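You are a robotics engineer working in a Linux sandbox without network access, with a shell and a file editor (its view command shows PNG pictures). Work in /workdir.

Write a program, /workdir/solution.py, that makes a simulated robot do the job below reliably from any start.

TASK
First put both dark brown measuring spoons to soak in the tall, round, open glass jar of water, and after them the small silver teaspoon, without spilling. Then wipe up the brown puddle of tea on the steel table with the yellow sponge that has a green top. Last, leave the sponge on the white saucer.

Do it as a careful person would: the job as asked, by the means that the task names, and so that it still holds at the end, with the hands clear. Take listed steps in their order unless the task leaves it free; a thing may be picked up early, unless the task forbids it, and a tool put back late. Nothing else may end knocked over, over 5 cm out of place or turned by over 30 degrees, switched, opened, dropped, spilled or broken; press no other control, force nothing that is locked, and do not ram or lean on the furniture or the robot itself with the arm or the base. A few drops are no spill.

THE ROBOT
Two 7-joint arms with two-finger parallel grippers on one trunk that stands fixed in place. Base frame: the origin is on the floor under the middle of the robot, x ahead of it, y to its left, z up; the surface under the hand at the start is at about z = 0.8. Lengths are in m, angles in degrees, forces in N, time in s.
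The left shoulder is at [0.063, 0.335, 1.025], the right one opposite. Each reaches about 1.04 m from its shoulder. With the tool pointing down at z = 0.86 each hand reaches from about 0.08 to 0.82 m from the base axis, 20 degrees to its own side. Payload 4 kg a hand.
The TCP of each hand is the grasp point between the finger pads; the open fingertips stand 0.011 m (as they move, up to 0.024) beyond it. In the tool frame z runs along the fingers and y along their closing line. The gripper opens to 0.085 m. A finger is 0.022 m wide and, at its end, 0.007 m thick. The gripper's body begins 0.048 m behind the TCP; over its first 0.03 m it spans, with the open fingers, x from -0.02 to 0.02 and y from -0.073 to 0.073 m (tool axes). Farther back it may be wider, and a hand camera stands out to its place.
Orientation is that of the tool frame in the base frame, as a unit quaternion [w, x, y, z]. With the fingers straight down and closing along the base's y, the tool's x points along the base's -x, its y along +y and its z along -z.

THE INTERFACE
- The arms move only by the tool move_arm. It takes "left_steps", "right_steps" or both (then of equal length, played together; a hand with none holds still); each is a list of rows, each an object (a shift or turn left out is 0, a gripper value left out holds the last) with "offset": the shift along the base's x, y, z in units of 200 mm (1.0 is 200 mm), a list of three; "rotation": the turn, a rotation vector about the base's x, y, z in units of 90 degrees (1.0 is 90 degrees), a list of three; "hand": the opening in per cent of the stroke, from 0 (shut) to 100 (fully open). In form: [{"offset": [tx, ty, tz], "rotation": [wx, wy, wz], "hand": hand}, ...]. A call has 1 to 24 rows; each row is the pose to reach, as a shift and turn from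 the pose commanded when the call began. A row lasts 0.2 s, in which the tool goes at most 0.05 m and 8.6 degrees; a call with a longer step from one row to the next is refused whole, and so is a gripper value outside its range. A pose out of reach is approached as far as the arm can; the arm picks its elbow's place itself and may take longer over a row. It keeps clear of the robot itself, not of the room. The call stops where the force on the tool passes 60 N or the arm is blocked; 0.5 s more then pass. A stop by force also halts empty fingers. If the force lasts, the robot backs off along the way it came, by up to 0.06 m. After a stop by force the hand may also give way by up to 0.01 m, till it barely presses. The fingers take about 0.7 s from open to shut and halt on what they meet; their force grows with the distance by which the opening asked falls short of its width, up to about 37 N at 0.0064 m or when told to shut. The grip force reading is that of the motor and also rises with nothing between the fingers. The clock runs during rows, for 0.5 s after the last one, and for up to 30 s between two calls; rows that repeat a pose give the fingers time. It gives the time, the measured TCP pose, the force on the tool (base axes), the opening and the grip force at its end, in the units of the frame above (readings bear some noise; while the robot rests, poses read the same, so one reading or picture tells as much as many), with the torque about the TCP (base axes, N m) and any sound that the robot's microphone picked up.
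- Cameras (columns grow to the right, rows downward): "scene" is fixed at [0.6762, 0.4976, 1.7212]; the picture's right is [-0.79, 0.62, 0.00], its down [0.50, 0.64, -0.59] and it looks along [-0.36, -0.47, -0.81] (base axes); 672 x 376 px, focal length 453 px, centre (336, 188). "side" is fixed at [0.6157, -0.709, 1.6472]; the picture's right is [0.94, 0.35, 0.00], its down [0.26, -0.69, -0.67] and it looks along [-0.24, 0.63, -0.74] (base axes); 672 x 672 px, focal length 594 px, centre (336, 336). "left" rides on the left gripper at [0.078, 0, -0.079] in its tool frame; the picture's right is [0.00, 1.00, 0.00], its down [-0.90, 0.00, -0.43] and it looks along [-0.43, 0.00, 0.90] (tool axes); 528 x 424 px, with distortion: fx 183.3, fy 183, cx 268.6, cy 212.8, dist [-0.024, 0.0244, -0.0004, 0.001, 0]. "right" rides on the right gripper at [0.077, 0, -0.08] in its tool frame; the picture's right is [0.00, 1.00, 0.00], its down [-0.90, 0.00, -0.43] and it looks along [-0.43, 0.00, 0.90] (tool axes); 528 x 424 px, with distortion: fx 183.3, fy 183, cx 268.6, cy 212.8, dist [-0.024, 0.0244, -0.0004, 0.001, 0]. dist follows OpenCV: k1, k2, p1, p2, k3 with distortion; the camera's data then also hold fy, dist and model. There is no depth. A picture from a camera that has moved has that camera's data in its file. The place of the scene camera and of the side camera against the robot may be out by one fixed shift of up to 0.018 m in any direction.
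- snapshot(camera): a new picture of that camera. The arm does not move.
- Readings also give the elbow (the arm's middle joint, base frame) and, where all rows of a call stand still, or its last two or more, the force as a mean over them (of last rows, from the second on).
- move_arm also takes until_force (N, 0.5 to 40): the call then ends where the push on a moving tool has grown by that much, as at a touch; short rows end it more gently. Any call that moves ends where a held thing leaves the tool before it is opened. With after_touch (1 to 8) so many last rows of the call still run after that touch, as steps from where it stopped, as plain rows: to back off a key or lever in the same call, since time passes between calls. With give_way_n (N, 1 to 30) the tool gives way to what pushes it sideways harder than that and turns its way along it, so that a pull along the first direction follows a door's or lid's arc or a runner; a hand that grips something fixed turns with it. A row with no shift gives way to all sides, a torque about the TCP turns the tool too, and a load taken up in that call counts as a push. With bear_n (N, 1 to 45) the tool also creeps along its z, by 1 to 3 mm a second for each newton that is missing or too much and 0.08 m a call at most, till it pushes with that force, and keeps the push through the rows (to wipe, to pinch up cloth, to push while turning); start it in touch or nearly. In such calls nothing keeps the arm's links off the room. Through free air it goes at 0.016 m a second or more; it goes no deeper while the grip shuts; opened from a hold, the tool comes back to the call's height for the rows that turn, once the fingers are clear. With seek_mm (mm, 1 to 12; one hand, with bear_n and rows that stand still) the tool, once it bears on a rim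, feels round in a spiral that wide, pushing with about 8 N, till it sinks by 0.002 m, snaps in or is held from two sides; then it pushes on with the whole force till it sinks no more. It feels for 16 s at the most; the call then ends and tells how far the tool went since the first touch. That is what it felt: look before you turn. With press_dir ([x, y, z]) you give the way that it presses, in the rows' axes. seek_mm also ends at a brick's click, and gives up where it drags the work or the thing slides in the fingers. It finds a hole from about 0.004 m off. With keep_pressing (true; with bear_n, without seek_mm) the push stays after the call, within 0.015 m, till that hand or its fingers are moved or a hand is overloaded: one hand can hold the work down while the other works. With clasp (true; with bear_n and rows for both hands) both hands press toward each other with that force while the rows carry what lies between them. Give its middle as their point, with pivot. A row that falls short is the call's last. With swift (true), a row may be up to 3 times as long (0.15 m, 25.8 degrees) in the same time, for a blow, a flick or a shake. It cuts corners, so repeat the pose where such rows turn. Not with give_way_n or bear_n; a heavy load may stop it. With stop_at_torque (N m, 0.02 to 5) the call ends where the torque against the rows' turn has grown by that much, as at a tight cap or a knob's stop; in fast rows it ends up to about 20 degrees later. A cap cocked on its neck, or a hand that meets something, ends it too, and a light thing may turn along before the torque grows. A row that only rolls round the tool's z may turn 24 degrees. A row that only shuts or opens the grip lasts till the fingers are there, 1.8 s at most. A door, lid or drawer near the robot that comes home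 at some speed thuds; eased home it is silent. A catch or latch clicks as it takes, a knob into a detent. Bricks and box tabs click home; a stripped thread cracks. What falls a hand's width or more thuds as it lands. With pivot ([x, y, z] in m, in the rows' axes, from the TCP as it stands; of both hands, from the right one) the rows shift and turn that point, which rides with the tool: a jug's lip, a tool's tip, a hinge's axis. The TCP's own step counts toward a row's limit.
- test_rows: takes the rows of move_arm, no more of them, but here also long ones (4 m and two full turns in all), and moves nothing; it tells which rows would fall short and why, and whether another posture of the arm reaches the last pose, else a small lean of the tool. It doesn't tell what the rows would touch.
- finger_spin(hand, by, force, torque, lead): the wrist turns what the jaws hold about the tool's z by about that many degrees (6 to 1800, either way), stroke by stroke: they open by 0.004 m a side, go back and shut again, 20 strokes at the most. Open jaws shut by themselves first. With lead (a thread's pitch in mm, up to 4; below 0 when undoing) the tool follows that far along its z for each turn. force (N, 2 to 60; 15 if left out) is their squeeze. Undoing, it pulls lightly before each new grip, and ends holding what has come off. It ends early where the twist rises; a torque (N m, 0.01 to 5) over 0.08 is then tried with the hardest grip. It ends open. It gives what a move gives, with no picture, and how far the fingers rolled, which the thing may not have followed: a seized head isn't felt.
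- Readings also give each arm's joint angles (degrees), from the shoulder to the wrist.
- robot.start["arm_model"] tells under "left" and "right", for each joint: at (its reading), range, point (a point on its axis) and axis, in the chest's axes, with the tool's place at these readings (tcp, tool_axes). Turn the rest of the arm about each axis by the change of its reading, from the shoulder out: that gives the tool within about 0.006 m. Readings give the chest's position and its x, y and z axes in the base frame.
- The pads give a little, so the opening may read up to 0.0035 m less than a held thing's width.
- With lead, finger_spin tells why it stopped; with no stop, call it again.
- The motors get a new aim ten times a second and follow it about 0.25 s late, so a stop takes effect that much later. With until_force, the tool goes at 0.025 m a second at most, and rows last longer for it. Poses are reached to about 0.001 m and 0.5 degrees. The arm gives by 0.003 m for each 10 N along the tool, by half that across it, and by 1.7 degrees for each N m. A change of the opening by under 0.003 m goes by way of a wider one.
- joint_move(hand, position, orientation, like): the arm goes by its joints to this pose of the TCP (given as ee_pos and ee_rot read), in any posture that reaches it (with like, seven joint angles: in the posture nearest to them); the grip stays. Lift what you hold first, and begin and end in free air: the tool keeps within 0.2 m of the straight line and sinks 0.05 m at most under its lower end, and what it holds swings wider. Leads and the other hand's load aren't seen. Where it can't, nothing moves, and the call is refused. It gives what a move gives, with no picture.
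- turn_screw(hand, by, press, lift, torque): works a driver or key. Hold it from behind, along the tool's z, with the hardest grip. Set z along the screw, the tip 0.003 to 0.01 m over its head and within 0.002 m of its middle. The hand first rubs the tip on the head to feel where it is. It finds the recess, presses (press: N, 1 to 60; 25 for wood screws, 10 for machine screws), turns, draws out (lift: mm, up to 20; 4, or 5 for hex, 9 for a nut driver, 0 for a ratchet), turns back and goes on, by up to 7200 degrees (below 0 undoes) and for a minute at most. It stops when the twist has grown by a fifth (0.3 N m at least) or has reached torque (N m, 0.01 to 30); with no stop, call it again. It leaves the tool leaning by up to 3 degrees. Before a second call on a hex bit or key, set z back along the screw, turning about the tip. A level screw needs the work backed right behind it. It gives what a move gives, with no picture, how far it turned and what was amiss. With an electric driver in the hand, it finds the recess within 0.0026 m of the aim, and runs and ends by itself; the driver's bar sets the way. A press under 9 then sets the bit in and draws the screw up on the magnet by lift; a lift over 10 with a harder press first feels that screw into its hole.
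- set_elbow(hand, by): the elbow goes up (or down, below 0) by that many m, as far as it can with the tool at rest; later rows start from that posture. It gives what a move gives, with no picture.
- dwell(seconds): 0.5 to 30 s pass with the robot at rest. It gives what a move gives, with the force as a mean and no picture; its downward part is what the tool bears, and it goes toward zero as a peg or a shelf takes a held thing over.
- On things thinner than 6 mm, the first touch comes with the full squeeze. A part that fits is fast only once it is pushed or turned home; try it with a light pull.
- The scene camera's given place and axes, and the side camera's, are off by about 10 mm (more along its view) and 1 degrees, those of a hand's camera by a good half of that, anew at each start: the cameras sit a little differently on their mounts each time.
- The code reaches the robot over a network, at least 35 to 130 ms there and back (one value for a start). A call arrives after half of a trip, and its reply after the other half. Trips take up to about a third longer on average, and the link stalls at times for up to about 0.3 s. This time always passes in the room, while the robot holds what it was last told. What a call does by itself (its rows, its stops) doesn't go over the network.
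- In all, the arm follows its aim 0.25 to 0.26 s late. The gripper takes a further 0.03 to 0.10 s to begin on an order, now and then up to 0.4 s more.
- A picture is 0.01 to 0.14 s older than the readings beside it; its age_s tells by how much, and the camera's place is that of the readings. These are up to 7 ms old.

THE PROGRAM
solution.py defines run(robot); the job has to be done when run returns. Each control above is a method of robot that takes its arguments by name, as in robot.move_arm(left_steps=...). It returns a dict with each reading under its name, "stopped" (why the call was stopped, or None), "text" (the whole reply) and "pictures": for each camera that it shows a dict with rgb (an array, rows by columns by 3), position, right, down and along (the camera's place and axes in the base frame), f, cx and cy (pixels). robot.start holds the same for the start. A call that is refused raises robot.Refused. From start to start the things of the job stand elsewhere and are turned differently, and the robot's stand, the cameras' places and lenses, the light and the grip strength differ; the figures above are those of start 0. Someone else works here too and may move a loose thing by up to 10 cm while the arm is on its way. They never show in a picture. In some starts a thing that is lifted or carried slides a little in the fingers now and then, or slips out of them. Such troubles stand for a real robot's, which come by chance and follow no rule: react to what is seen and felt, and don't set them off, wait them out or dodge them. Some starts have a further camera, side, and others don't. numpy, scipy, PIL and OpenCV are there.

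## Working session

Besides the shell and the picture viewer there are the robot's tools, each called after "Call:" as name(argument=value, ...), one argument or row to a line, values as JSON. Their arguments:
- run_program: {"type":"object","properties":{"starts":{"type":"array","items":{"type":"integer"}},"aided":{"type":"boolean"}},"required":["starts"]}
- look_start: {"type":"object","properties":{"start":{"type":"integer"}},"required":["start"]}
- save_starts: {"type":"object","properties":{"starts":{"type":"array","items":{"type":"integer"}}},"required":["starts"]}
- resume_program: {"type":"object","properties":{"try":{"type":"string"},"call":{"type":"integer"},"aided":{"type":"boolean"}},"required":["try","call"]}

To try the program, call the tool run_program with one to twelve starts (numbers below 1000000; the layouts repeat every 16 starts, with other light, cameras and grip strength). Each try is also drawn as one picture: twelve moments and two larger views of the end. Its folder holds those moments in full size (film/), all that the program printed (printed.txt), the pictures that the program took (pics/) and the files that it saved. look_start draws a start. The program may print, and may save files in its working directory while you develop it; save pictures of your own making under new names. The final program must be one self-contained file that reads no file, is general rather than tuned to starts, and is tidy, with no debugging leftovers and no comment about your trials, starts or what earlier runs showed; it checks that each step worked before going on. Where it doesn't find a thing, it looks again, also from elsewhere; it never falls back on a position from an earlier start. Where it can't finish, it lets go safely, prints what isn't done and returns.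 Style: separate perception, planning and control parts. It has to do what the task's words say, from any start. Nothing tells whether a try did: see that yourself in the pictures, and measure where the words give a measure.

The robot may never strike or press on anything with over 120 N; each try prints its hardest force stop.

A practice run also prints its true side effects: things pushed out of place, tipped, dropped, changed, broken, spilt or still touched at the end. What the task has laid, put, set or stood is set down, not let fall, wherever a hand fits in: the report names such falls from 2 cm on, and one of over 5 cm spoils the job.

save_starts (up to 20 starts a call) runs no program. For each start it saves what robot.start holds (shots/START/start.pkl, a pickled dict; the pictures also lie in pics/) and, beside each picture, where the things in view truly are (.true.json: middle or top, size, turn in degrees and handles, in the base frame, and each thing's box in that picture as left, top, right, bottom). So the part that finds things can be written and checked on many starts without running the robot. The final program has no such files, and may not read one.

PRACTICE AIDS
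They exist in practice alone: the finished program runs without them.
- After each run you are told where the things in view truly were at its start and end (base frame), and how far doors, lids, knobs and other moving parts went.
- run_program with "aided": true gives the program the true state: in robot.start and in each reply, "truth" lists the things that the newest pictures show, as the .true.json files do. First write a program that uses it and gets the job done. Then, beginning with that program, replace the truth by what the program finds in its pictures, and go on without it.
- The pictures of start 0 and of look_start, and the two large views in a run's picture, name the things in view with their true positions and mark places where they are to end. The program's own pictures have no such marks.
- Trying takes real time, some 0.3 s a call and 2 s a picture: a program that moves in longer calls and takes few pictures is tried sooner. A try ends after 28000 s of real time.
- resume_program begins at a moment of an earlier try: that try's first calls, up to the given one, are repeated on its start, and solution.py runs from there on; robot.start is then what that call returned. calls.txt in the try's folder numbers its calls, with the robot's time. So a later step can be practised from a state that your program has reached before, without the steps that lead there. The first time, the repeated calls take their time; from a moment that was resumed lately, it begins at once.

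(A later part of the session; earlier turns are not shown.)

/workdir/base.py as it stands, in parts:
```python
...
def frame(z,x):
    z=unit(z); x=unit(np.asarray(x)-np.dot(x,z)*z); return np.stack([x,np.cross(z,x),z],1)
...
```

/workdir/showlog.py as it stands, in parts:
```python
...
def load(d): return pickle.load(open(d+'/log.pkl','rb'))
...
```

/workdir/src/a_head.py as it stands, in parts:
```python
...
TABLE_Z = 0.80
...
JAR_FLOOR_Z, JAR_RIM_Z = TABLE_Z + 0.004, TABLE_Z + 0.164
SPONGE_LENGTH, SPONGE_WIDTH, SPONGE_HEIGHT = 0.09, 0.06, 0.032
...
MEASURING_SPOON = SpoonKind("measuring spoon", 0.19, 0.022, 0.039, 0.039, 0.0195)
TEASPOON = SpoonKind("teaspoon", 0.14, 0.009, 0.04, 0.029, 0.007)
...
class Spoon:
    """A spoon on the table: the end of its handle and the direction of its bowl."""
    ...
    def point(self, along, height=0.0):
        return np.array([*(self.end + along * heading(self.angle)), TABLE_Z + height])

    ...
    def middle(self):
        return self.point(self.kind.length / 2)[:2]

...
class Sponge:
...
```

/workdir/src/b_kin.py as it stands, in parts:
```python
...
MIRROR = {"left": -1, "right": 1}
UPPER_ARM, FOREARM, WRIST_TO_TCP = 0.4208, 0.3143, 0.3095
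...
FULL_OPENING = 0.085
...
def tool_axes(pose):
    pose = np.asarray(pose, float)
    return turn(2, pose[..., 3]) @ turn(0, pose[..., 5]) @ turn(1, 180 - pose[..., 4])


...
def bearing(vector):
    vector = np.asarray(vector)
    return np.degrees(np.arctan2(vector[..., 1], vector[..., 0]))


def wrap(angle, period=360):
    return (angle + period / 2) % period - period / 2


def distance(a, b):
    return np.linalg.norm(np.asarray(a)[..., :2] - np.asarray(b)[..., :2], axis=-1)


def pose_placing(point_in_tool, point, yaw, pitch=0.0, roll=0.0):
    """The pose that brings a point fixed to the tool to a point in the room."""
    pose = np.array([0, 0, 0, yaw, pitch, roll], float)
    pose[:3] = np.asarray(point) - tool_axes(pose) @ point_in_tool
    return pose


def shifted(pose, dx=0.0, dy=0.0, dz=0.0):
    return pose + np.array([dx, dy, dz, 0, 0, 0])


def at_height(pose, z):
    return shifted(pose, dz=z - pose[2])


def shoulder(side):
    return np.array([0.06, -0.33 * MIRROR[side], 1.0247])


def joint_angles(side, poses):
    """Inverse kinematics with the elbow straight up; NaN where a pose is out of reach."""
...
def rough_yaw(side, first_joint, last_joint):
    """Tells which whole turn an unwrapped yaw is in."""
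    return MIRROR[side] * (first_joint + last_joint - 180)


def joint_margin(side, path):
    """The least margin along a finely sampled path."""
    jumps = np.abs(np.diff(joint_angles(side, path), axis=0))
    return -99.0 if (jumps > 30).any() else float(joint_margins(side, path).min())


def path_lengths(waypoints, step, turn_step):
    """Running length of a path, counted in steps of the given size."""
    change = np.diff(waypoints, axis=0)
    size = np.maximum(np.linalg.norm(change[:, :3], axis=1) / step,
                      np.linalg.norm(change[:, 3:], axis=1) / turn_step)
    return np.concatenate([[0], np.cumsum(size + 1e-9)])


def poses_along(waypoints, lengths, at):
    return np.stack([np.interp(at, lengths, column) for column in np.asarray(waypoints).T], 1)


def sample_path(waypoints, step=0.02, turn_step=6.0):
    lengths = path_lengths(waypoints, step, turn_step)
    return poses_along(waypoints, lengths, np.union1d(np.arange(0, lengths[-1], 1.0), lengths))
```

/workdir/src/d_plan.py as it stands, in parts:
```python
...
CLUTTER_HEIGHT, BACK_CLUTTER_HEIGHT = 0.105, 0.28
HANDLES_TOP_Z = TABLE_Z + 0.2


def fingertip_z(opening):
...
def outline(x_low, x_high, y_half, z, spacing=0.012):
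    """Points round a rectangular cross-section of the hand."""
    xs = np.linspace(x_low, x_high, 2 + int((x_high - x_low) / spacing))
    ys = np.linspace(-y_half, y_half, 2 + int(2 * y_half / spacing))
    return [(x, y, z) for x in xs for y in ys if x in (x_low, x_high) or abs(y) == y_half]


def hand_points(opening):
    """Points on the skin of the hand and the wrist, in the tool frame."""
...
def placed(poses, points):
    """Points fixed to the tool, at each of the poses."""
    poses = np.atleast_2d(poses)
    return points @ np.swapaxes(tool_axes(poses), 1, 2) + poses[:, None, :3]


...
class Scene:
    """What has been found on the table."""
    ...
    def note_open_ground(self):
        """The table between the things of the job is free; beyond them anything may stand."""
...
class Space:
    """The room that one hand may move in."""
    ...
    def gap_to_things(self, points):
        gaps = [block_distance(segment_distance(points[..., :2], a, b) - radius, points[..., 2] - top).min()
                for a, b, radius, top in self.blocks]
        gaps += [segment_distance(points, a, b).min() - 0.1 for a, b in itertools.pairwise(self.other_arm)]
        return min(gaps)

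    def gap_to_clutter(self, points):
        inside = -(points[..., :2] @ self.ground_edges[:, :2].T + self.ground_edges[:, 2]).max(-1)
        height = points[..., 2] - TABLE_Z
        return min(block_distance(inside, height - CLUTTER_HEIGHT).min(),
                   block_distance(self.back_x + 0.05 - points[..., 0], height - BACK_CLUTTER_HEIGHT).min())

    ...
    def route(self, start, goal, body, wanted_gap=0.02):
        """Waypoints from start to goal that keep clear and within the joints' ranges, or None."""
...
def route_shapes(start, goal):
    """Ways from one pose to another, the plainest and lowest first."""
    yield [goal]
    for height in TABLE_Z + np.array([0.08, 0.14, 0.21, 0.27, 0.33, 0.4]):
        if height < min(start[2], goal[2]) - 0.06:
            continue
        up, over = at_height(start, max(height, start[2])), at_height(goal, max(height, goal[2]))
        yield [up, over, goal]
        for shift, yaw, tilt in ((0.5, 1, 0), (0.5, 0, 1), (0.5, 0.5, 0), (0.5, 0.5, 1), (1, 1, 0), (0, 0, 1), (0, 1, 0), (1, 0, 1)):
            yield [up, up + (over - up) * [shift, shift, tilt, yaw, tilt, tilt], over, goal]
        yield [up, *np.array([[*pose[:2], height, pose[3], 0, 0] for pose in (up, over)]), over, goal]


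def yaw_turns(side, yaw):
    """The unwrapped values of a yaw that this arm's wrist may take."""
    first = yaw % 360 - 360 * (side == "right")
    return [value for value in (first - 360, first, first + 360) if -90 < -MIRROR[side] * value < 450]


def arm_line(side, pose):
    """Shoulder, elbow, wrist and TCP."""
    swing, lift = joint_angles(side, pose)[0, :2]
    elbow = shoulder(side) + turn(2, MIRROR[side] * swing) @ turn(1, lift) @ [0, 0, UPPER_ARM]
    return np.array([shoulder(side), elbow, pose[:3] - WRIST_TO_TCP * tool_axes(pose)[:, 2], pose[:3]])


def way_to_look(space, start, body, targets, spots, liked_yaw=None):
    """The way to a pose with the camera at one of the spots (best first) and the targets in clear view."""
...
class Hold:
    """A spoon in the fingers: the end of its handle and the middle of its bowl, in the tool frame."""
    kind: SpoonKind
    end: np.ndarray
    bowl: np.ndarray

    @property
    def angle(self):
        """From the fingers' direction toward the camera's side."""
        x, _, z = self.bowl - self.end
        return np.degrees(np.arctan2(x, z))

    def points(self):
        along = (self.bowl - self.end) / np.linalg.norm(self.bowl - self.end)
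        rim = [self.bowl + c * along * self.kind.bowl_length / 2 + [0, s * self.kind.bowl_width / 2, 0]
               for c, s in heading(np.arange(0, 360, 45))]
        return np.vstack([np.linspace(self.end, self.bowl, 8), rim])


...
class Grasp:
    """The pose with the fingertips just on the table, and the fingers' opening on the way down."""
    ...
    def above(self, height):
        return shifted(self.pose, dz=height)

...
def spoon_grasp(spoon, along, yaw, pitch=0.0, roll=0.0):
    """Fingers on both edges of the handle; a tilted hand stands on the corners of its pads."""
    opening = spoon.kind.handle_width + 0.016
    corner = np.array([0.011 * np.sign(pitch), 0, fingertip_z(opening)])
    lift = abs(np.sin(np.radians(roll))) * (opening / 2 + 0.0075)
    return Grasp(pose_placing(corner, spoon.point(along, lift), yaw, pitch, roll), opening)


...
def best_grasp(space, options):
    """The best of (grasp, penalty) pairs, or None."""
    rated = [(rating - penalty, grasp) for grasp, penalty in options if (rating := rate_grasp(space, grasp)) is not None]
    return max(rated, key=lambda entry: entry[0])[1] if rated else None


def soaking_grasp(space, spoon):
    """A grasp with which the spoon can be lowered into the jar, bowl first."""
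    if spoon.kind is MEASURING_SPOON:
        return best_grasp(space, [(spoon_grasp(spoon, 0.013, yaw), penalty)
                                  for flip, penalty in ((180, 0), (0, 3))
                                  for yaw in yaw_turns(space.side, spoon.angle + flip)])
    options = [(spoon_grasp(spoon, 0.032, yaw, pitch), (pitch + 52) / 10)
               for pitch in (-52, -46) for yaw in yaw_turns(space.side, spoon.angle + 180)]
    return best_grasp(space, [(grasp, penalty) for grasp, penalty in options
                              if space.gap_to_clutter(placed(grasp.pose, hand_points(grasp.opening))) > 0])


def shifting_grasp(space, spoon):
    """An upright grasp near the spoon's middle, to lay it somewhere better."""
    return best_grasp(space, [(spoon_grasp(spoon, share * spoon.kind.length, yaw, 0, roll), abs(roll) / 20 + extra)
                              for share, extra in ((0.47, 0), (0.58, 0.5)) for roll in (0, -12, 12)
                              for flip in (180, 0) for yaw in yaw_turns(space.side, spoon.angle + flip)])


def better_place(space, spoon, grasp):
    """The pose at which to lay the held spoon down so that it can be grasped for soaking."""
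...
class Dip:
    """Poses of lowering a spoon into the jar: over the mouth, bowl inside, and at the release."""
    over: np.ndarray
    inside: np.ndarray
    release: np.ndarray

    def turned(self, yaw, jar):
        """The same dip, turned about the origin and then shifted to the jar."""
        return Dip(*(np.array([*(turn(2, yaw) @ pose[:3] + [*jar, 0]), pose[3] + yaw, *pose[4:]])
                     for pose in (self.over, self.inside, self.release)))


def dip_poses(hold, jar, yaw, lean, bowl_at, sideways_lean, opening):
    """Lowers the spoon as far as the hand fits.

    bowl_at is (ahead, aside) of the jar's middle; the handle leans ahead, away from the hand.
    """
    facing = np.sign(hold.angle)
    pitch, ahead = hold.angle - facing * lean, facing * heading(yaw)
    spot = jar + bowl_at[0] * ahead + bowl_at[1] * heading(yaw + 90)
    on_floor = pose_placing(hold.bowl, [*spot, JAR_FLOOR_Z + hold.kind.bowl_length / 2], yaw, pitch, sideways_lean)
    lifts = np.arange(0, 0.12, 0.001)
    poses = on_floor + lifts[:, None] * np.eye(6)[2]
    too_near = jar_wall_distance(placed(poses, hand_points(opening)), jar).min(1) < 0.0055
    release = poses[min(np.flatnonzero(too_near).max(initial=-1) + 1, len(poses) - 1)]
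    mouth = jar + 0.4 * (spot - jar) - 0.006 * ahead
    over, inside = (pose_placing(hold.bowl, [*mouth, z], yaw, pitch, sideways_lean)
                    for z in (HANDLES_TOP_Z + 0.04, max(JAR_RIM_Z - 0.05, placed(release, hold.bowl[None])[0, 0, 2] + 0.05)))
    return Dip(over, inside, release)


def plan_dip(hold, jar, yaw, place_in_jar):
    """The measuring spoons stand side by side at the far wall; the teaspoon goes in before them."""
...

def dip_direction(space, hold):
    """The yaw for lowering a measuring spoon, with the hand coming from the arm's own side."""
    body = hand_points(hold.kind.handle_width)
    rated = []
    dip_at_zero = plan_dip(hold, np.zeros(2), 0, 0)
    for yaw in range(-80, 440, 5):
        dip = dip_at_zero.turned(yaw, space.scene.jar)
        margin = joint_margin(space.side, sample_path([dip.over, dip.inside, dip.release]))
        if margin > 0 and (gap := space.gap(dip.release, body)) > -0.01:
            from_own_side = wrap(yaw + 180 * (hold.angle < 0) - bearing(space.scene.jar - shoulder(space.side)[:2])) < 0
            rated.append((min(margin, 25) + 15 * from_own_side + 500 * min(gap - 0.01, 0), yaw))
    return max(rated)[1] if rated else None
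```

```bash
cd /workdir
python3 - <<'EOF'
s=open('src/d_plan.py').read()
s=s.replace('''    """Poses of lowering a spoon into the jar: over the mouth, bowl inside, and at the release."""
    over''','''    """Poses of lowering a spoon into the jar: short of it, over its mouth, bowl inside, and at the release."""
    near: np.ndarray
    over''').replace("for pose in (self.over, self.inside, self.release)))","for pose in (self.near, self.over, self.inside, self.release)))")
s=s.replace("return Dip(over, inside, release)","return Dip(shifted(over, *(-0.08 * ahead)), over, inside, release)")
s=s.replace("sample_path([dip.over, dip.inside, dip.release])","sample_path([dip.near, dip.over, dip.inside, dip.release])")
s=s.replace('''def dip_direction(space, hold):
    """The yaw for lowering a measuring spoon, with the hand coming from the arm's own side."""
    body = hand_points(hold.kind.handle_width)
    rated = []
    dip_at_zero = plan_dip(hold, np.zeros(2), 0, 0)
''','''def best_dip(space, hold, place_in_jar, earlier_heading):
    """The hand comes from the arm's own side, and the same way for each spoon."""
    body = hand_points(hold.kind.handle_width)
    liked = bearing(space.scene.jar - shoulder(space.side)[:2]) - 40 if earlier_heading is None else earlier_heading
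    rated = []
    dip_at_zero = plan_dip(hold, np.zeros(2), 0, place_in_jar)
''')
a=s.index("            from_own_side ="); 
s=s[:a]+'''            off_course = abs(wrap(dip.heading - liked)) / (6 if earlier_heading is None else 1)
            rated.append((min(margin, 25) - off_course + 500 * min(gap - 0.01, 0), dip))
    return max(rated, key=lambda entry: entry[0])[1] if rated else None


def watching_spots(jar, dip):
    """Camera places from which both the jar and the spoon hanging over it are seen from the side."""
    return [np.array([*(jar + reach * heading(dip.heading - 90 + aside)), z])
            for aside in (0, 15, -15, 30, -30, 45, 60) for reach, z in ((0.28, 1.2), (0.34, 1.25))]


def sponge_pose(middle, yaw, pitch, bottom_z=TABLE_Z):
    """The fingertips end a little above the sponge's underside."""
    return pose_placing(np.array([0, 0, 0.021]), [*middle, bottom_z + 0.007], yaw, pitch)


def sponge_grasp(space, sponge):
    return best_grasp(space, [(Grasp(sponge_pose(sponge.middle, yaw, pitch), FULL_OPENING), abs(pitch) / 6)
                              for flip in (0, 180) for yaw in yaw_turns(space.side, sponge.angle + flip)
                              for pitch in (0, -12, 12)])


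def sponge_points():
    """The outline of the held sponge, in the tool frame."""
    return np.array(outline(-SPONGE_LENGTH / 2, SPONGE_LENGTH / 2, SPONGE_WIDTH / 2, 0.026, 0.02))


def wiping_strokes(space, puddle, start_yaw, pitch):
    """Corners of a path that takes the sponge, broadside on, over all of the puddle and back."""
    body = np.vstack([hand_points(0.05), sponge_points()])
    rated = []
    for yaw in -MIRROR[space.side] * np.arange(-30, 391, 15):
        along, across = puddle @ heading(yaw), puddle @ heading(yaw + 90)
        low, high = along.min() + 0.03, along.max() - 0.03
        lanes = np.linspace(low, high, 2 + int((high - low) / 0.055)) if high > low else [(low + high) / 2]
        ends = across.min() - 0.005, across.max() + 0.005
        corners = np.array([sponge_pose(lane * heading(yaw) + end * heading(yaw + 90), yaw, pitch)
                            for i, lane in enumerate(lanes) for end in ends[::(-1) ** i]])
        path = sample_path([shifted(corners[0], dz=0.05), *corners])
        margin = joint_margin(space.side, path)
        if margin > 0:
            points = placed(path, body)
            gap = min(space.gap_to_things(points), 0.025 + 0.3 * space.gap_to_clutter(points))
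            rated.append((min(gap, 0.025) * 400 + min(margin, 15) / 5 - abs(yaw - start_yaw) / 120 - len(lanes), gap, corners))
    _, gap, corners = max(rated, key=lambda entry: entry[0], default=(0, -1, None))
    return corners if gap > 0 else None


def saucer_pose(space, start_yaw, pitch):
    """The pose at which the held sponge lies in the middle of the saucer."""
    return best_grasp(space, [(Grasp(sponge_pose(space.scene.saucer, yaw, pitch, TABLE_Z + 0.007), FULL_OPENING),
                               abs(yaw - start_yaw) / 180) for yaw in -MIRROR[space.side] * np.arange(-30, 391, 15)])

'''
s=s.replace('''    def turned(self, yaw, jar):''','''    @property
    def heading(self):
        return bearing(self.over - self.near)

    def turned(self, yaw, jar):''')
s=s.replace('''    options = [(spoon_grasp(spoon, 0.032, yaw, pitch)''','''    if not TILTED:
        return best_grasp(space, [(spoon_grasp(spoon, 0.042, yaw), penalty)
                                  for flip, penalty in ((180, 0), (0, 1))
                                  for yaw in yaw_turns(space.side, spoon.angle + flip)])
    options = [(spoon_grasp(spoon, 0.032, yaw, pitch)''').replace("HANDLES_TOP_Z = TABLE_Z + 0.2\n","HANDLES_TOP_Z = TABLE_Z + 0.2\nTILTED = False\n")
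open('src/d_plan.py','w').write(s)
EOF
cat > src/e_ctl.py <<'EOF'

# ======================================================================================
# Control
# ======================================================================================

class Setback(Exception):
    """A step did not work out; the table has to be looked at again."""


class Arm:
    """Moves one arm through poses and keeps its latest readings."""

    MAX_ROWS = 20

    def __init__(self, robot, side):
        self.robot, self.side = robot, side
        self.reply = robot.start
        self.aim = self.pose

    def reading(self, name):
        return self.reply[f"{self.side}_{name}"]

    @property
    def opening(self):
        return self.reading("opening")

    @property
    def pose(self):
        """The measured pose."""
        w, x, y, z = self.reading("ee_rot")
        turned = Rotation.from_quat([x, y, z, w]) * Rotation.from_euler("y", 180, degrees=True)
        yaw, roll, pitch = turned.as_euler("ZXY", degrees=True)
        pose = np.array([*self.reading("ee_pos"), yaw, -pitch, roll])
        swing = bearing(pose[:3] - WRIST_TO_TCP * tool_axes(pose)[:, 2] - shoulder(self.side))
        rough = rough_yaw(self.side, MIRROR[self.side] * swing, self.reading("joint angles")[6])
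        pose[3] = rough + wrap(yaw - rough)
        return pose

    @property
    def line(self):
        """Shoulder, elbow, wrist and TCP."""
        pose = self.pose
        return np.array([shoulder(self.side), self.reading("elbow"), pose[:3] - WRIST_TO_TCP * tool_axes(pose)[:, 2], pose[:3]])

    def is_at(self, pose, tolerance, turn_tolerance):
        turned = Rotation.from_matrix(tool_axes(pose) @ tool_axes(self.pose).T).magnitude()
        return np.linalg.norm(pose[:3] - self.pose[:3]) < tolerance and np.degrees(turned) < turn_tolerance

    def play(self, poses, opening=None, **options):
        """One call of move_arm. Returns why it did not get to the last pose, or None."""
        offsets = (poses[:, :3] - self.aim[:3]) / 0.2
        turns = Rotation.from_matrix(tool_axes(poses) @ tool_axes(self.aim).T).as_rotvec(degrees=True) / 90
        rows = [{"offset": offset.tolist(), "rotation": rotation.tolist()} for offset, rotation in zip(offsets, turns)]
        if opening is not None:
            rows[0]["hand"] = stroke_percent(opening)
        self.reply = self.robot.move_arm(**{f"{self.side}_steps": rows}, **options)
        stopped = self.reply["stopped"]
        if not stopped and not self.is_at(poses[-1], 0.02 if "bear_n" in options else 0.007, 3.0):
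            stopped = "the arm fell short"
        self.aim = self.pose if stopped else poses[-1].copy()
        if "bear_n" in options:
            self.aim[2] = self.pose[2]
        return stopped

    def follow(self, waypoints, step=0.04, turn_step=8.0, opening=None, **options):
        """Goes through the waypoints, easing in and out. Returns why it did not arrive, or None."""
        waypoints = np.vstack([self.aim, waypoints])
        lengths = path_lengths(waypoints, step, turn_step)
        calls = int(np.ceil(lengths[-1] / (self.MAX_ROWS - 2)))
        for begin, end in itertools.pairwise(np.linspace(0, lengths[-1], calls + 1)):
            rows = np.arange(int(np.ceil(end - begin)) + 2)
            speed = np.minimum(np.minimum(rows + 1, rows[::-1] + 1) / 3, 1)
            poses = poses_along(waypoints, lengths, begin + (end - begin) * np.cumsum(speed) / speed.sum())
            if stopped := self.play(poses, opening, **options):
                return stopped
            opening = None
        return None

    def move(self, waypoints, **options):
        if stopped := self.follow(waypoints, **options):
            raise Setback(f"the {self.side} arm did not arrive: {stopped}")

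    def touch(self, waypoints, step, force=2.5):
        """Creeps through the waypoints; True if it met something on the way."""
        stopped = self.follow(waypoints, step=step, turn_step=2.0, until_force=force)
        if stopped and "as much as was asked" not in stopped:
            raise Setback(f"the {self.side} arm did not arrive: {stopped}")
        return bool(stopped)

    def trim(self, goal):
        """Takes out what the arm is off by, at the end of a move."""
        self.aim = shifted(self.aim, *(self.pose - self.aim)[:3])
        if not self.is_at(goal, 0.001, 1.0):
            self.move(goal, step=0.01)

    def set_opening(self, opening):
        self.reply = self.robot.move_arm(**{f"{self.side}_steps": [{"hand": stroke_percent(opening)}]})


def stroke_percent(opening):
    return float(np.clip(100 * opening / FULL_OPENING, 0, 100))

EOF
cat > src/x_aided.py <<'EOF'
import pickle,time,traceback
LOG=[];OUT=open('dbg.txt','w')
np.set_printoptions(precision=4,suppress=True,linewidth=220)
def D(*a): print(*a,file=OUT,flush=True)
class Spy:
    def __init__(s,robot): s.r=robot; s.start=robot.start; s.Refused=robot.Refused; s.T=[]; s.t=0; s.last=robot.start
    def __getattr__(s,n):
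        def f(**k):
            r=getattr(s.r,n)(**k); T=r.get('truth')
            if n=='snapshot':
                s.T=T['things'] if isinstance(T,dict) else T
                LOG.append(dict(cam=k['camera'],tag=s.tag,pic=r['pictures'][k['camera']],truth=s.T,read={a:v for a,v in s.last.items() if a not in('pictures','text','truth')}))
            else:
                s.last=r; h='left' if 'left_steps' in k or k.get('hand')=='left' else 'right'
                D(f"  {r['time']:6.1f} {h[0]} {len(k.get(h+'_steps',[]))} {[x for x in k if 'steps' not in x]} p{r[h+'_ee_pos']} q{[round(x) for x in r[h+'_joint angles']]} F{r[h+'_force']} w{r[h+'_opening']} g{r[h+'_grasp_force']} {(r['stopped'] or '')[:70]} {r.get('sound','')}")
            return r
        return f
class Job:
    def __init__(s,robot):
        s.robot=robot; s.left,s.right=Arm(robot,'left'),Arm(robot,'right'); s.scene=Scene(); s.heading=None
    def snap(s,c,tag):
        s.robot.tag=tag; s.robot.snapshot(camera=c); return s.robot.T
    def truth(s,tag,names=('spoon','jar')):
        T=s.snap('side' if 'side' in s.robot.start['pictures'] else 'scene',tag)
        D(tag,len(LOG)-1,[(t['name'][:5],t['centre'],t.get('yaw'),t.get('tilt')) for t in T if any(n in t['name'] for n in names)]); return T
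    def update(s,T):
        sc=s.scene
        for t in T:
            c=np.array(t['centre'][:2])
            if 'spoon' in t['name'] and t['centre'][2]<0.83:
                kind=TEASPOON if 'tea' in t['name'] else MEASURING_SPOON
                n=Spoon(kind,c-(0.07 if kind is TEASPOON else 0.094)*heading(t['yaw']),t['yaw'])
                old=[x for x in sc.spoons if x.kind is kind and (kind is TEASPOON or distance(x.middle,n.middle)<0.03)]
                if old: old[0].end,old[0].angle=n.end,n.angle
                else: sc.spoons.append(n)
            if 'jar' in t['name']: sc.jar=c
            if t['name']=='saucer': sc.saucer=c
            if t['name']=='sponge':
                k=np.array(t['corners'])[:,:2]; e=max([k[1]-k[0],k[2]-k[1]],key=np.linalg.norm); sc.sponge=Sponge(c,float(bearing(e)))
    def space(s,arm,handled=None): return Space(s.scene,arm.side,(s.right if arm is s.left else s.left).line,handled)
    def travel(s,arm,goal,body=None,handled=None,**k):
        body=hand_points(arm.opening) if body is None else body
        way=s.space(arm,handled).route(arm.aim,goal,body)
        if way is None: raise Setback('no way')
        arm.move(way,**k)
    def look(s,arm,targets,spots,tag,liked_yaw=None,body=None,**k):
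        way=way_to_look(s.space(arm),arm.aim,hand_points(arm.opening) if body is None else body,targets,spots,liked_yaw)
        if way is None: raise Setback('no look '+tag)
        D('look',tag,way[-1]); arm.move(way,**k); return s.snap(arm.side,tag)
    def park(s,arm):
        s.travel(arm,np.array([0.36,-0.40*MIRROR[arm.side],1.12,np.clip(-MIRROR[arm.side]*arm.aim[3],70,290)*-MIRROR[arm.side],0,0]))
    def pinch(s,spoon,grasp):
        L=s.left
        s.travel(L,grasp.above(0.04),handled=spoon,opening=grasp.opening); L.trim(grasp.above(0.04))
        L.touch(grasp.above(0.005),0.005); hit=L.touch(grasp.above(-0.005),0.001); D('touch',hit,L.pose-grasp.pose)
        T=s.snap('left','touch'); before=spoon.end.copy(); s.update(T)
        if distance(before,spoon.end)>0.003: L.move(shifted(L.aim,dz=0.05)); raise Setback('moved')
        L.move(shifted(L.aim,dz=0.0012),step=0.002); D('lifted',L.pose-grasp.pose)
        L.set_opening(0); hold=grasp.hold(spoon)
        L.move(shifted(L.aim,dz=0.05),step=0.015); s.snap('left','held')
        if L.opening<0.003: raise Setback('missed')
        s.scene.spoons=[x for x in s.scene.spoons if x is not spoon]; s.inhand(hold,s.robot.T)
        return hold
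    def inhand(s,hold,T):
        p=s.left.pose; c=[t for t in T if t['name']==hold.kind.name]
        if c:
            t=min(c,key=lambda t:np.linalg.norm(t['centre']-p[:3])); D('inhand',(t['centre']-p[:3])@tool_axes(p),t['tilt'],p[3:])
    def soak(s,kind):
        L,R,sc=s.left,s.right,s.scene
        spoon=min((x for x in sc.spoons if x.kind is kind),key=lambda x:-x.middle[1])
        s.update(s.look(L,[spoon.point(0),spoon.point(kind.length)],[np.array([*(spoon.middle+d*heading(spoon.angle)),TABLE_Z+h]) for h in(0.24,0.3) for d in (0.02,0,-0.02)],'spoon',spoon.angle%360+180-360*(spoon.angle%360>180),opening=kind.handle_width+0.016))
        grasp=soaking_grasp(s.space(L,spoon),spoon)
        if grasp is None:
            grasp=shifting_grasp(s.space(L,spoon),spoon); pose,moved=better_place(s.space(L,spoon),spoon,grasp); D('shift',grasp,pose)
            hold=s.pinch(spoon,grasp)
            s.travel(L,shifted(pose,dz=0.04),np.vstack([hand_points(0.01),hold.points()]),step=0.03,turn_step=7)
            L.touch(shifted(pose,dz=0.005),0.005); L.touch(shifted(pose,dz=-0.005),0.001); L.move(shifted(L.aim,dz=0.0012),step=0.002); L.set_opening(grasp.opening); L.move(shifted(L.aim,dz=0.05))
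            sc.spoons.append(moved); return False
        D('grasp',grasp); hold=s.pinch(spoon,grasp)
        dip=best_dip(s.space(L,sc.jar),hold,sc.soaking,s.heading); D('dip',dip); s.heading=dip.heading if s.heading is None else s.heading
        s.travel(L,dip.near,np.vstack([hand_points(0.02),hold.points()]),step=0.03,turn_step=7); L.move(dip.over,step=0.02); L.trim(dip.over)
        try:
            T=s.look(R,[[*sc.jar,TABLE_Z],[*sc.jar,1.07]],watching_spots(sc.jar,dip),'watch'); s.inhand(hold,T)
        except Setback as e: D(e)
        s.snap('left','over')
        hit=L.touch([dip.inside,dip.release],0.005); D('dip hit',hit,L.pose-dip.release); s.inhand(hold,s.snap('right','watch2')); s.truth('down')
        L.set_opening(L.opening+0.009); s.truth('released')
        back=0.03*heading(dip.heading)
        L.move([shifted(L.aim,*(-0.3*back),0.01),shifted(L.aim,*(-back),0.07)],step=0.015); s.truth('left it'); s.snap('right','watch3')
        sc.soaking+=1; s.park(R); s.lookjar(); return True
    def lookjar(s):
        J=s.scene.jar; d=heading(bearing(J-shoulder('left')[:2]))
        s.update(s.look(s.left,[[*J,JAR_RIM_Z],[*J,TABLE_Z]],[np.array([*(J-b*d),z]) for b in(0,0.03,0.06) for z in(1.16,1.2)],'jar',180))
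    def tries(s,f,*a):
        for i in range(5):
            try:
                if f(*a): return
            except Setback as e:
                D('SETBACK',e); print('setback',e)
                s.left.follow(shifted(s.left.aim,dz=0.03)); s.left.set_opening(0.04); s.update(s.truth('after setback'))
    def do(s):
        for c,p in s.robot.start['pictures'].items():
            LOG.append(dict(cam=c,tag='start',pic=p,read={k:v for k,v in s.robot.start.items() if k not in('pictures','text','truth')}))
        T=s.robot.start['truth']; s.update(T['things'] if isinstance(T,dict) else T)
        s.scene.puddle=np.array([[0.63,-0.13]]); s.scene.note_open_ground()
        s.park(s.right); s.lookjar()
        for kind in(MEASURING_SPOON,MEASURING_SPOON,TEASPOON): s.tries(s.soak,kind)
        s.truth('end')
def run(robot):
    try: Job(Spy(robot)).do()
    except Exception: D(traceback.format_exc()); print('EXC')
    pickle.dump(LOG,open('log.pkl','wb'))
EOF
cat src/a_head.py src/b_kin.py src/d_plan.py src/e_ctl.py src/x_aided.py > solution.py
cat > fake.py <<'EOF'
"""kinematic stand-in for the robot, to catch plain errors before a real run"""
import sys,pickle,json,numpy as np,importlib
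from scipy.spatial.transform import Rotation as Rot
import solution as M
class Fake:
    class Refused(Exception): pass
    def __init__(s,n):
        s.start=pickle.load(open(f'shots/{n}/start.pkl','rb')); T={}
        for c in('scene','side','left','right'):
            for t in json.load(open(f'shots/{n}/pics/000_{c}.true.json'))['things']: T[(t['name'],tuple(t['centre']))]=t
        s.T=list(T.values()); s.start['truth']=s.T; s.s=dict(s.start); s.s['stopped']=None
    def snapshot(s,camera): return dict(pictures={camera:s.start['pictures'][camera]},truth=s.T)
    def move_arm(s,left_steps=None,right_steps=None,**k):
        h='left' if left_steps else 'right'; rows=left_steps or right_steps; assert len(rows)<=24
        q=s.s[h+'_ee_rot']; R0=Rot.from_quat([*q[1:],q[0]]); p0=np.array(s.s[h+'_ee_pos']); pp,Rp=p0,R0; s.s=dict(s.s)
        for r in rows:
            p=p0+0.2*np.array(r.get('offset',[0,0,0])); R=Rot.from_rotvec(np.array(r.get('rotation',[0,0,0]))*np.pi/2)*R0
            assert np.linalg.norm(p-pp)<=0.05 and np.degrees((R*Rp.inv()).magnitude())<=8.6,(np.linalg.norm(p-pp),np.degrees((R*Rp.inv()).magnitude())); pp,Rp=p,R
            if 'hand' in r: s.s[h+'_opening']=max(r['hand']*0.00085,0.01)
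        q=R.as_quat(); s.s[h+'_ee_pos']=np.round(p,4).tolist(); s.s[h+'_ee_rot']=[q[3],*q[:3]]
        yaw,roll,pitch=(R*Rot.from_euler('y',180,degrees=True)).as_euler('ZXY',degrees=True); po=np.array([*p,yaw,-pitch,roll])
        s.s[h+'_joint angles']=M.joint_angles(h,po)[0].tolist(); s.s[h+'_elbow']=M.arm_line(h,po)[1].tolist(); s.s['time']+=0.2*len(rows)+0.5
        if 'until_force' not in k or True: s.s['stopped']=None
        return s.s
for n in sys.argv[1:]:
    M.D('=====',n); f=Fake(int(n)); M.run(f); print(n,f.s['time'])
EOF
sed -i 's/    def update(s,T):/    def update(s,T):\n        if getattr(s,"frozen",0): return/' src/x_aided.py; sed -i 's/        s.park(s.right); s.lookjar()/        s.frozen=type(s.robot.r).__name__=="Fake"; s.park(s.right); s.lookjar()/' src/x_aided.py
cat src/a_head.py src/b_kin.py src/d_plan.py src/e_ctl.py src/x_aided.py > solution.py
time python3 fake.py $(seq 0 15); grep -v '^  ' dbg.txt | grep -E "=====|SETB|no look|Error|look watch" | cut -c1-110| head -70
```

```text
0 152.80000000000004
1 136.70000000000005
2 163.60000000000002
3 162.60000000000005
4 145.79999999999998
5 186.4
6 182.9
setback no look jar
setback no look jar
EXC
7 100.80000000000003
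8 157.10000000000002
9 158.4
10 138.90000000000003
setback no look jar
setback no look jar
EXC
11 98.10000000000002
12 149.3
13 154.1
setback no look jar
setback no look jar
EXC
14 97.20000000000002
setback no look jar
setback no look jar
EXC
15 97.20000000000002
===== 0
look watch [ 0.5666  0.0194  1.1844  0.     38.      0.    ]
look watch [  0.488   -0.0294   1.0896 -90.     -38.       0.    ]
look watch [   0.4045   -0.0261    1.1396 -105.      -38.        0.    ]
===== 1
look watch [  0.3183  -0.0924   1.1844 -30.      38.       0.    ]
look watch [  0.3183  -0.0924   1.1844 -30.      38.       0.    ]
look watch [  0.3183  -0.0924   1.1844 -30.      38.       0.    ]
===== 2
look watch [  0.531    0.0411   1.1396 -90.     -38.       0.    ]
look watch [  0.531    0.0411   1.1396 -90.     -38.       0.    ]
look watch [  0.531    0.0411   1.1396 -90.     -38.       0.    ]
===== 3
look watch [ 0.5904  0.049   1.1844  0.     38.      0.    ]
look watch [ 0.5904  0.049   1.1844  0.     38.      0.    ]
look watch [ 0.5904  0.049   1.1844  0.     38.      0.    ]
===== 4
look watch [  0.4524  -0.0968   1.1844 -15.      38.       0.    ]
look watch [  0.4524  -0.0968   1.1844 -15.      38.       0.    ]
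look watch [  0.4524  -0.0968   1.1844 -15.      38.       0.    ]
===== 5
look watch [ 0.4196  0.1224  1.1844  0.     38.      0.    ]
look watch [   0.676     0.0295    1.0896 -105.      -38.        0.    ]
look watch [   0.2575    0.0769    1.1396 -105.      -38.        0.    ]
===== 6
look watch [ 0.5144  0.108   1.1844  0.     38.      0.    ]
look watch [  0.424   -0.0019   1.1396 -90.     -38.       0.    ]
look watch [   0.3556    0.0584    1.1396 -105.      -38.        0.    ]
===== 7
look watch [ 0.7004  0.02    1.1844  0.     38.      0.    ]
SETBACK no look jar
look watch [  0.5865  -0.0719   1.1396 -90.     -38.       0.    ]
SETBACK no look jar
ValueError: min() iterable argument is empty
===== 8
look watch [  0.547    0.0781   1.1396 -90.     -38.       0.    ]
look watch [  0.6013   0.0488   1.1396 -75.     -38.       0.    ]
look watch [  0.547    0.0781   1.1396 -90.     -38.       0.    ]
===== 9
look watch [  0.4325   0.0781   1.1396 -90.     -38.       0.    ]
look watch [  0.514    0.0965   1.0896 -75.     -38.       0.    ]
look watch [  0.4325   0.0781   1.1396 -90.     -38.       0.    ]
===== 10
look watch [  0.4241  -0.0442   1.1844 -15.      38.       0.    ]
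look watch [  0.4241  -0.0442   1.1844 -15.      38.       0.    ]
look watch [  0.4241  -0.0442   1.1844 -15.      38.       0.    ]
===== 11
look watch [  0.5201  -0.1622   1.1844 -15.      38.       0.    ]
SETBACK no look jar
look watch [  0.5201  -0.1622   1.1844 -15.      38.       0.    ]
SETBACK no look jar
ValueError: min() iterable argument is empty
===== 12
look watch [  0.4711  -0.0902   1.1844 -15.      38.       0.    ]
look watch [  0.4711  -0.0902   1.1844 -15.      38.       0.    ]
look watch [  0.4711  -0.0902   1.1844 -15.      38.       0.    ]
===== 13
look watch [  0.533    0.0426   1.0896 -90.     -38.       0.    ]
look watch [  0.533    0.0426   1.0896 -90.     -38.       0.    ]
look watch [  0.533    0.0426   1.0896 -90.     -38.       0.    ]
===== 14
look watch [   0.4836   -0.071     1.0896 -105.      -38.        0.    ]
SETBACK no look jar
look watch [   0.4836   -0.071     1.0896 -105.      -38.        0.    ]
SETBACK no look jar
ValueError: min() iterable argument is empty
===== 15
look watch [  0.5794  -0.1558   1.1844 -15.      38.       0.    ]
SETBACK no look jar
look watch [  0.5794  -0.1558   1.1844 -15.      38.       0.    ]
real	0m31.079s
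user	0m29.704s
sys	0m1.125s
```

```bash
cd /workdir
python3 - <<'EOF'
s=open('src/d_plan.py').read()
s=s.replace('''for pose in (up, over)]), over, goal]
''','''for pose in (up, over)]), over, goal]
    up, over = (at_height(pose, max(pose[2], TABLE_Z + 0.14)) for pose in (start, goal))
    random = np.random.default_rng(0)
    for spread in np.linspace(0.3, 1.0, 150):
        detour = up + (over - up) * random.random(6) + spread * random.normal(size=6) * [0.1, 0.1, 0.06, 25, 15, 0]
        yield [up, detour, over, goal]
''')
open('src/d_plan.py','w').write(s)
s=open('src/x_aided.py').read()
s=s.replace("shifted(L.aim,*(-back),0.07)]","shifted(L.aim,*(-back),0.05),shifted(L.aim,*(-3*back),0.09)]").replace("step=0.015); s.truth('left it')","step=0.02); s.truth('left it')")
open('src/x_aided.py','w').write(s)
EOF
cat src/a_head.py src/b_kin.py src/d_plan.py src/e_ctl.py src/x_aided.py > solution.py
time python3 fake.py 7 11 14 15 5; grep -v '^  ' dbg.txt | grep -E "=====|SETB|no look|Error" | cut -c1-110| head -70
```

```text
7 153.6
11 149.90000000000003
14 148.90000000000003
15 152.5
5 187.0
===== 7
===== 11
===== 14
===== 15
===== 5
real	0m10.294s
user	0m10.145s
sys	0m0.288s
```

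Call:
run_program(
  starts=[0,1,7,14],
  aided=true,
)

```text
start 0: the program ran to its end; ended at 160 s after 94 calls; force stops 0; side effects: none; picture: runs/008_start0/film.png
truly, at the start (base frame, m): measuring spoon middle [0.372, 0.199, 0.803], turned 0.0 degrees; glass storage jar middle [0.686, 0.18, 0.882], turned -151.0 degrees; measuring spoon middle [0.369, 0.128, 0.803], turned 0.0 degrees; teaspoon middle [0.321, 0.294, 0.807], turned 62.0 degrees; sponge middle [0.298, -0.138, 0.816]; saucer middle [0.382, -0.373, 0.81], turned -66.0 degrees
truly, at the end (base frame, m): measuring spoon middle [0.687, 0.175, 0.895], turned -158.0 degrees; glass storage jar middle [0.686, 0.18, 0.882], turned -151.0 degrees; measuring spoon middle [0.703, 0.159, 0.923], turned -172.0 degrees; teaspoon middle [0.675, 0.175, 0.865], turned 92.0 degrees; sponge middle [0.298, -0.138, 0.816]; saucer middle [0.382, -0.373, 0.81], turned -66.0 degrees; front handle of the herb box middle [0.815, 0.229, 0.897], turned to 0.0 degrees (shut 0.0, open 95.0); tea cup middle [0.862, -0.014, 0.862], turned -90.0 degrees; herb box middle [0.924, 0.246, 0.863], turned -81.0 degrees; tea cup middle [0.862, -0.014, 0.838], turned -90.0 degrees; rock sugar tub middle [0.65, -0.56, 0.835], turned -87.0 degrees
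truly, parts that move: front handle of the herb box turns from 0 (shut) to 95 (open) degrees: 0 at the start, 0 to 0 on the way, 0 at the end; front handle of the second large storage box turns from 0 (shut) to 95 (open) degrees: 0 at the start, 0 to 0 on the way, 0 at the end; front handle of the first large storage box turns from 0 (shut) to 95 (open) degrees: 0 at the start, 0 to 0 on the way, 0 at the end

start 1: the program ran to its end; ended at 170 s after 107 calls; force stops 0; side effects: none; picture: runs/008_start1/film.png
truly, at the start (base frame, m): measuring spoon middle [0.373, 0.199, 0.803], turned 0.0 degrees; glass storage jar middle [0.502, -0.013, 0.882], turned 173.0 degrees; measuring spoon middle [0.37, 0.128, 0.803], turned 0.0 degrees; teaspoon middle [0.392, 0.393, 0.807], turned 129.0 degrees; sponge middle [0.513, 0.152, 0.816]; saucer middle [0.438, -0.464, 0.81], turned -74.0 degrees
truly, at the end (base frame, m): measuring spoon middle [0.501, -0.013, 0.894], turned -155.0 degrees; glass storage jar middle [0.502, -0.013, 0.882], turned 173.0 degrees; measuring spoon middle [0.499, -0.023, 0.896], turned -25.0 degrees; teaspoon middle [0.498, -0.009, 0.874], turned 52.0 degrees; sponge middle [0.513, 0.152, 0.816]; saucer middle [0.438, -0.464, 0.81], turned -74.0 degrees; rock sugar tub middle [0.65, -0.56, 0.835], turned -87.0 degrees
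truly, parts that move: front handle of the herb box turns from 0 (shut) to 95 (open) degrees: 0 at the start, 0 to 0 on the way, 0 at the end
setback the left arm did not arrive: stopped in row 7 (left hand): the held thing left the tool; the commanded pose is now the measured one

start 7: the program ran to its end; ended at 170 s after 96 calls; force stops 0; side effects: none; picture: runs/008_start7/film.png
truly, at the start (base frame, m): measuring spoon middle [0.473, 0.149, 0.803], turned 0.0 degrees; glass storage jar middle [0.805, 0.2, 0.882], turned 140.0 degrees; measuring spoon middle [0.47, 0.078, 0.803], turned 0.0 degrees; teaspoon middle [0.458, 0.314, 0.807], turned 134.0 degrees; sponge middle [0.432, -0.153, 0.816]; saucer middle [0.521, -0.435, 0.81], turned -1.0 degrees
truly, at the end (base frame, m): measuring spoon middle [0.811, 0.192, 0.896], turned -140.0 degrees; glass storage jar middle [0.805, 0.2, 0.882], turned 140.0 degrees; measuring spoon middle [0.804, 0.196, 0.895], turned 158.0 degrees; teaspoon middle [0.788, 0.203, 0.863], turned 79.0 degrees; sponge middle [0.432, -0.153, 0.816]; saucer middle [0.521, -0.435, 0.81], turned -1.0 degrees; front handle of the herb box middle [0.915, 0.179, 0.897], turned to 0.0 degrees (shut 0.0, open 95.0); herb box middle [1.024, 0.196, 0.863], turned -81.0 degrees; tea cup middle [0.962, -0.064, 0.862], turned -90.0 degrees; tea cup middle [0.962, -0.064, 0.838], turned -90.0 degrees; tea cup middle [1.059, -0.062, 0.835], turned -84.0 degrees
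truly, parts that move: front handle of the herb box turns from 0 (shut) to 95 (open) degrees: 0 at the start, 0 to 0 on the way, 0 at the end; front handle of the first large storage box turns from 0 (shut) to 95 (open) degrees: 0 at the start, 0 to 0 on the way, 0 at the end; front handle of the second large storage box turns from 0 (shut) to 95 (open) degrees: 0 at the start, 0 to 0 on the way, 0 at the end

start 14: the program ran to its end; ended at 160 s after 96 calls; force stops 0; side effects: none; picture: runs/008_start14/film.png
truly, at the start (base frame, m): measuring spoon middle [0.423, 0.199, 0.803], turned 0.0 degrees; glass storage jar middle [0.729, 0.08, 0.882], turned -165.0 degrees; measuring spoon middle [0.42, 0.128, 0.803], turned 0.0 degrees; teaspoon middle [0.403, 0.536, 0.807], turned -3.0 degrees; sponge middle [0.346, -0.058, 0.816]; saucer middle [0.438, -0.348, 0.81], turned -26.0 degrees
truly, at the end (base frame, m): measuring spoon middle [0.73, 0.077, 0.895], turned -128.0 degrees; glass storage jar middle [0.729, 0.08, 0.882], turned -165.0 degrees; measuring spoon middle [0.733, 0.066, 0.896], turned 13.0 degrees; teaspoon middle [0.725, 0.079, 0.872], turned 110.0 degrees; sponge middle [0.346, -0.058, 0.816]; saucer middle [0.438, -0.348, 0.81], turned -26.0 degrees; front handle of the herb box middle [0.865, 0.229, 0.897], turned to 0.0 degrees (shut 0.0, open 95.0); tea cup middle [0.912, -0.014, 0.862], turned -90.0 degrees; tea cup middle [0.912, -0.014, 0.838], turned -90.0 degrees; tea cup middle [0.919, -0.095, 0.838], turned -81.0 degrees; herb box middle [0.974, 0.246, 0.863], turned -81.0 degrees; tea cup middle [1.009, -0.012, 0.835], turned -84.0 degrees; tea cup middle [0.93, -0.184, 0.838], turned -90.0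 degrees; tea cup middle [1.014, -0.059, 0.837], turned -84.0 degrees; cup tub middle [0.982, -0.142, 0.854], turned -84.0 degrees
truly, parts that move: front handle of the herb box turns from 0 (shut) to 95 (open) degrees: 0 at the start, 0 to 0 on the way, 0 at the end; back handle of the herb box turns from 0 (shut) to 95 (open) degrees: 0 at the start, 0 to 0 on the way, 0 at the end
```

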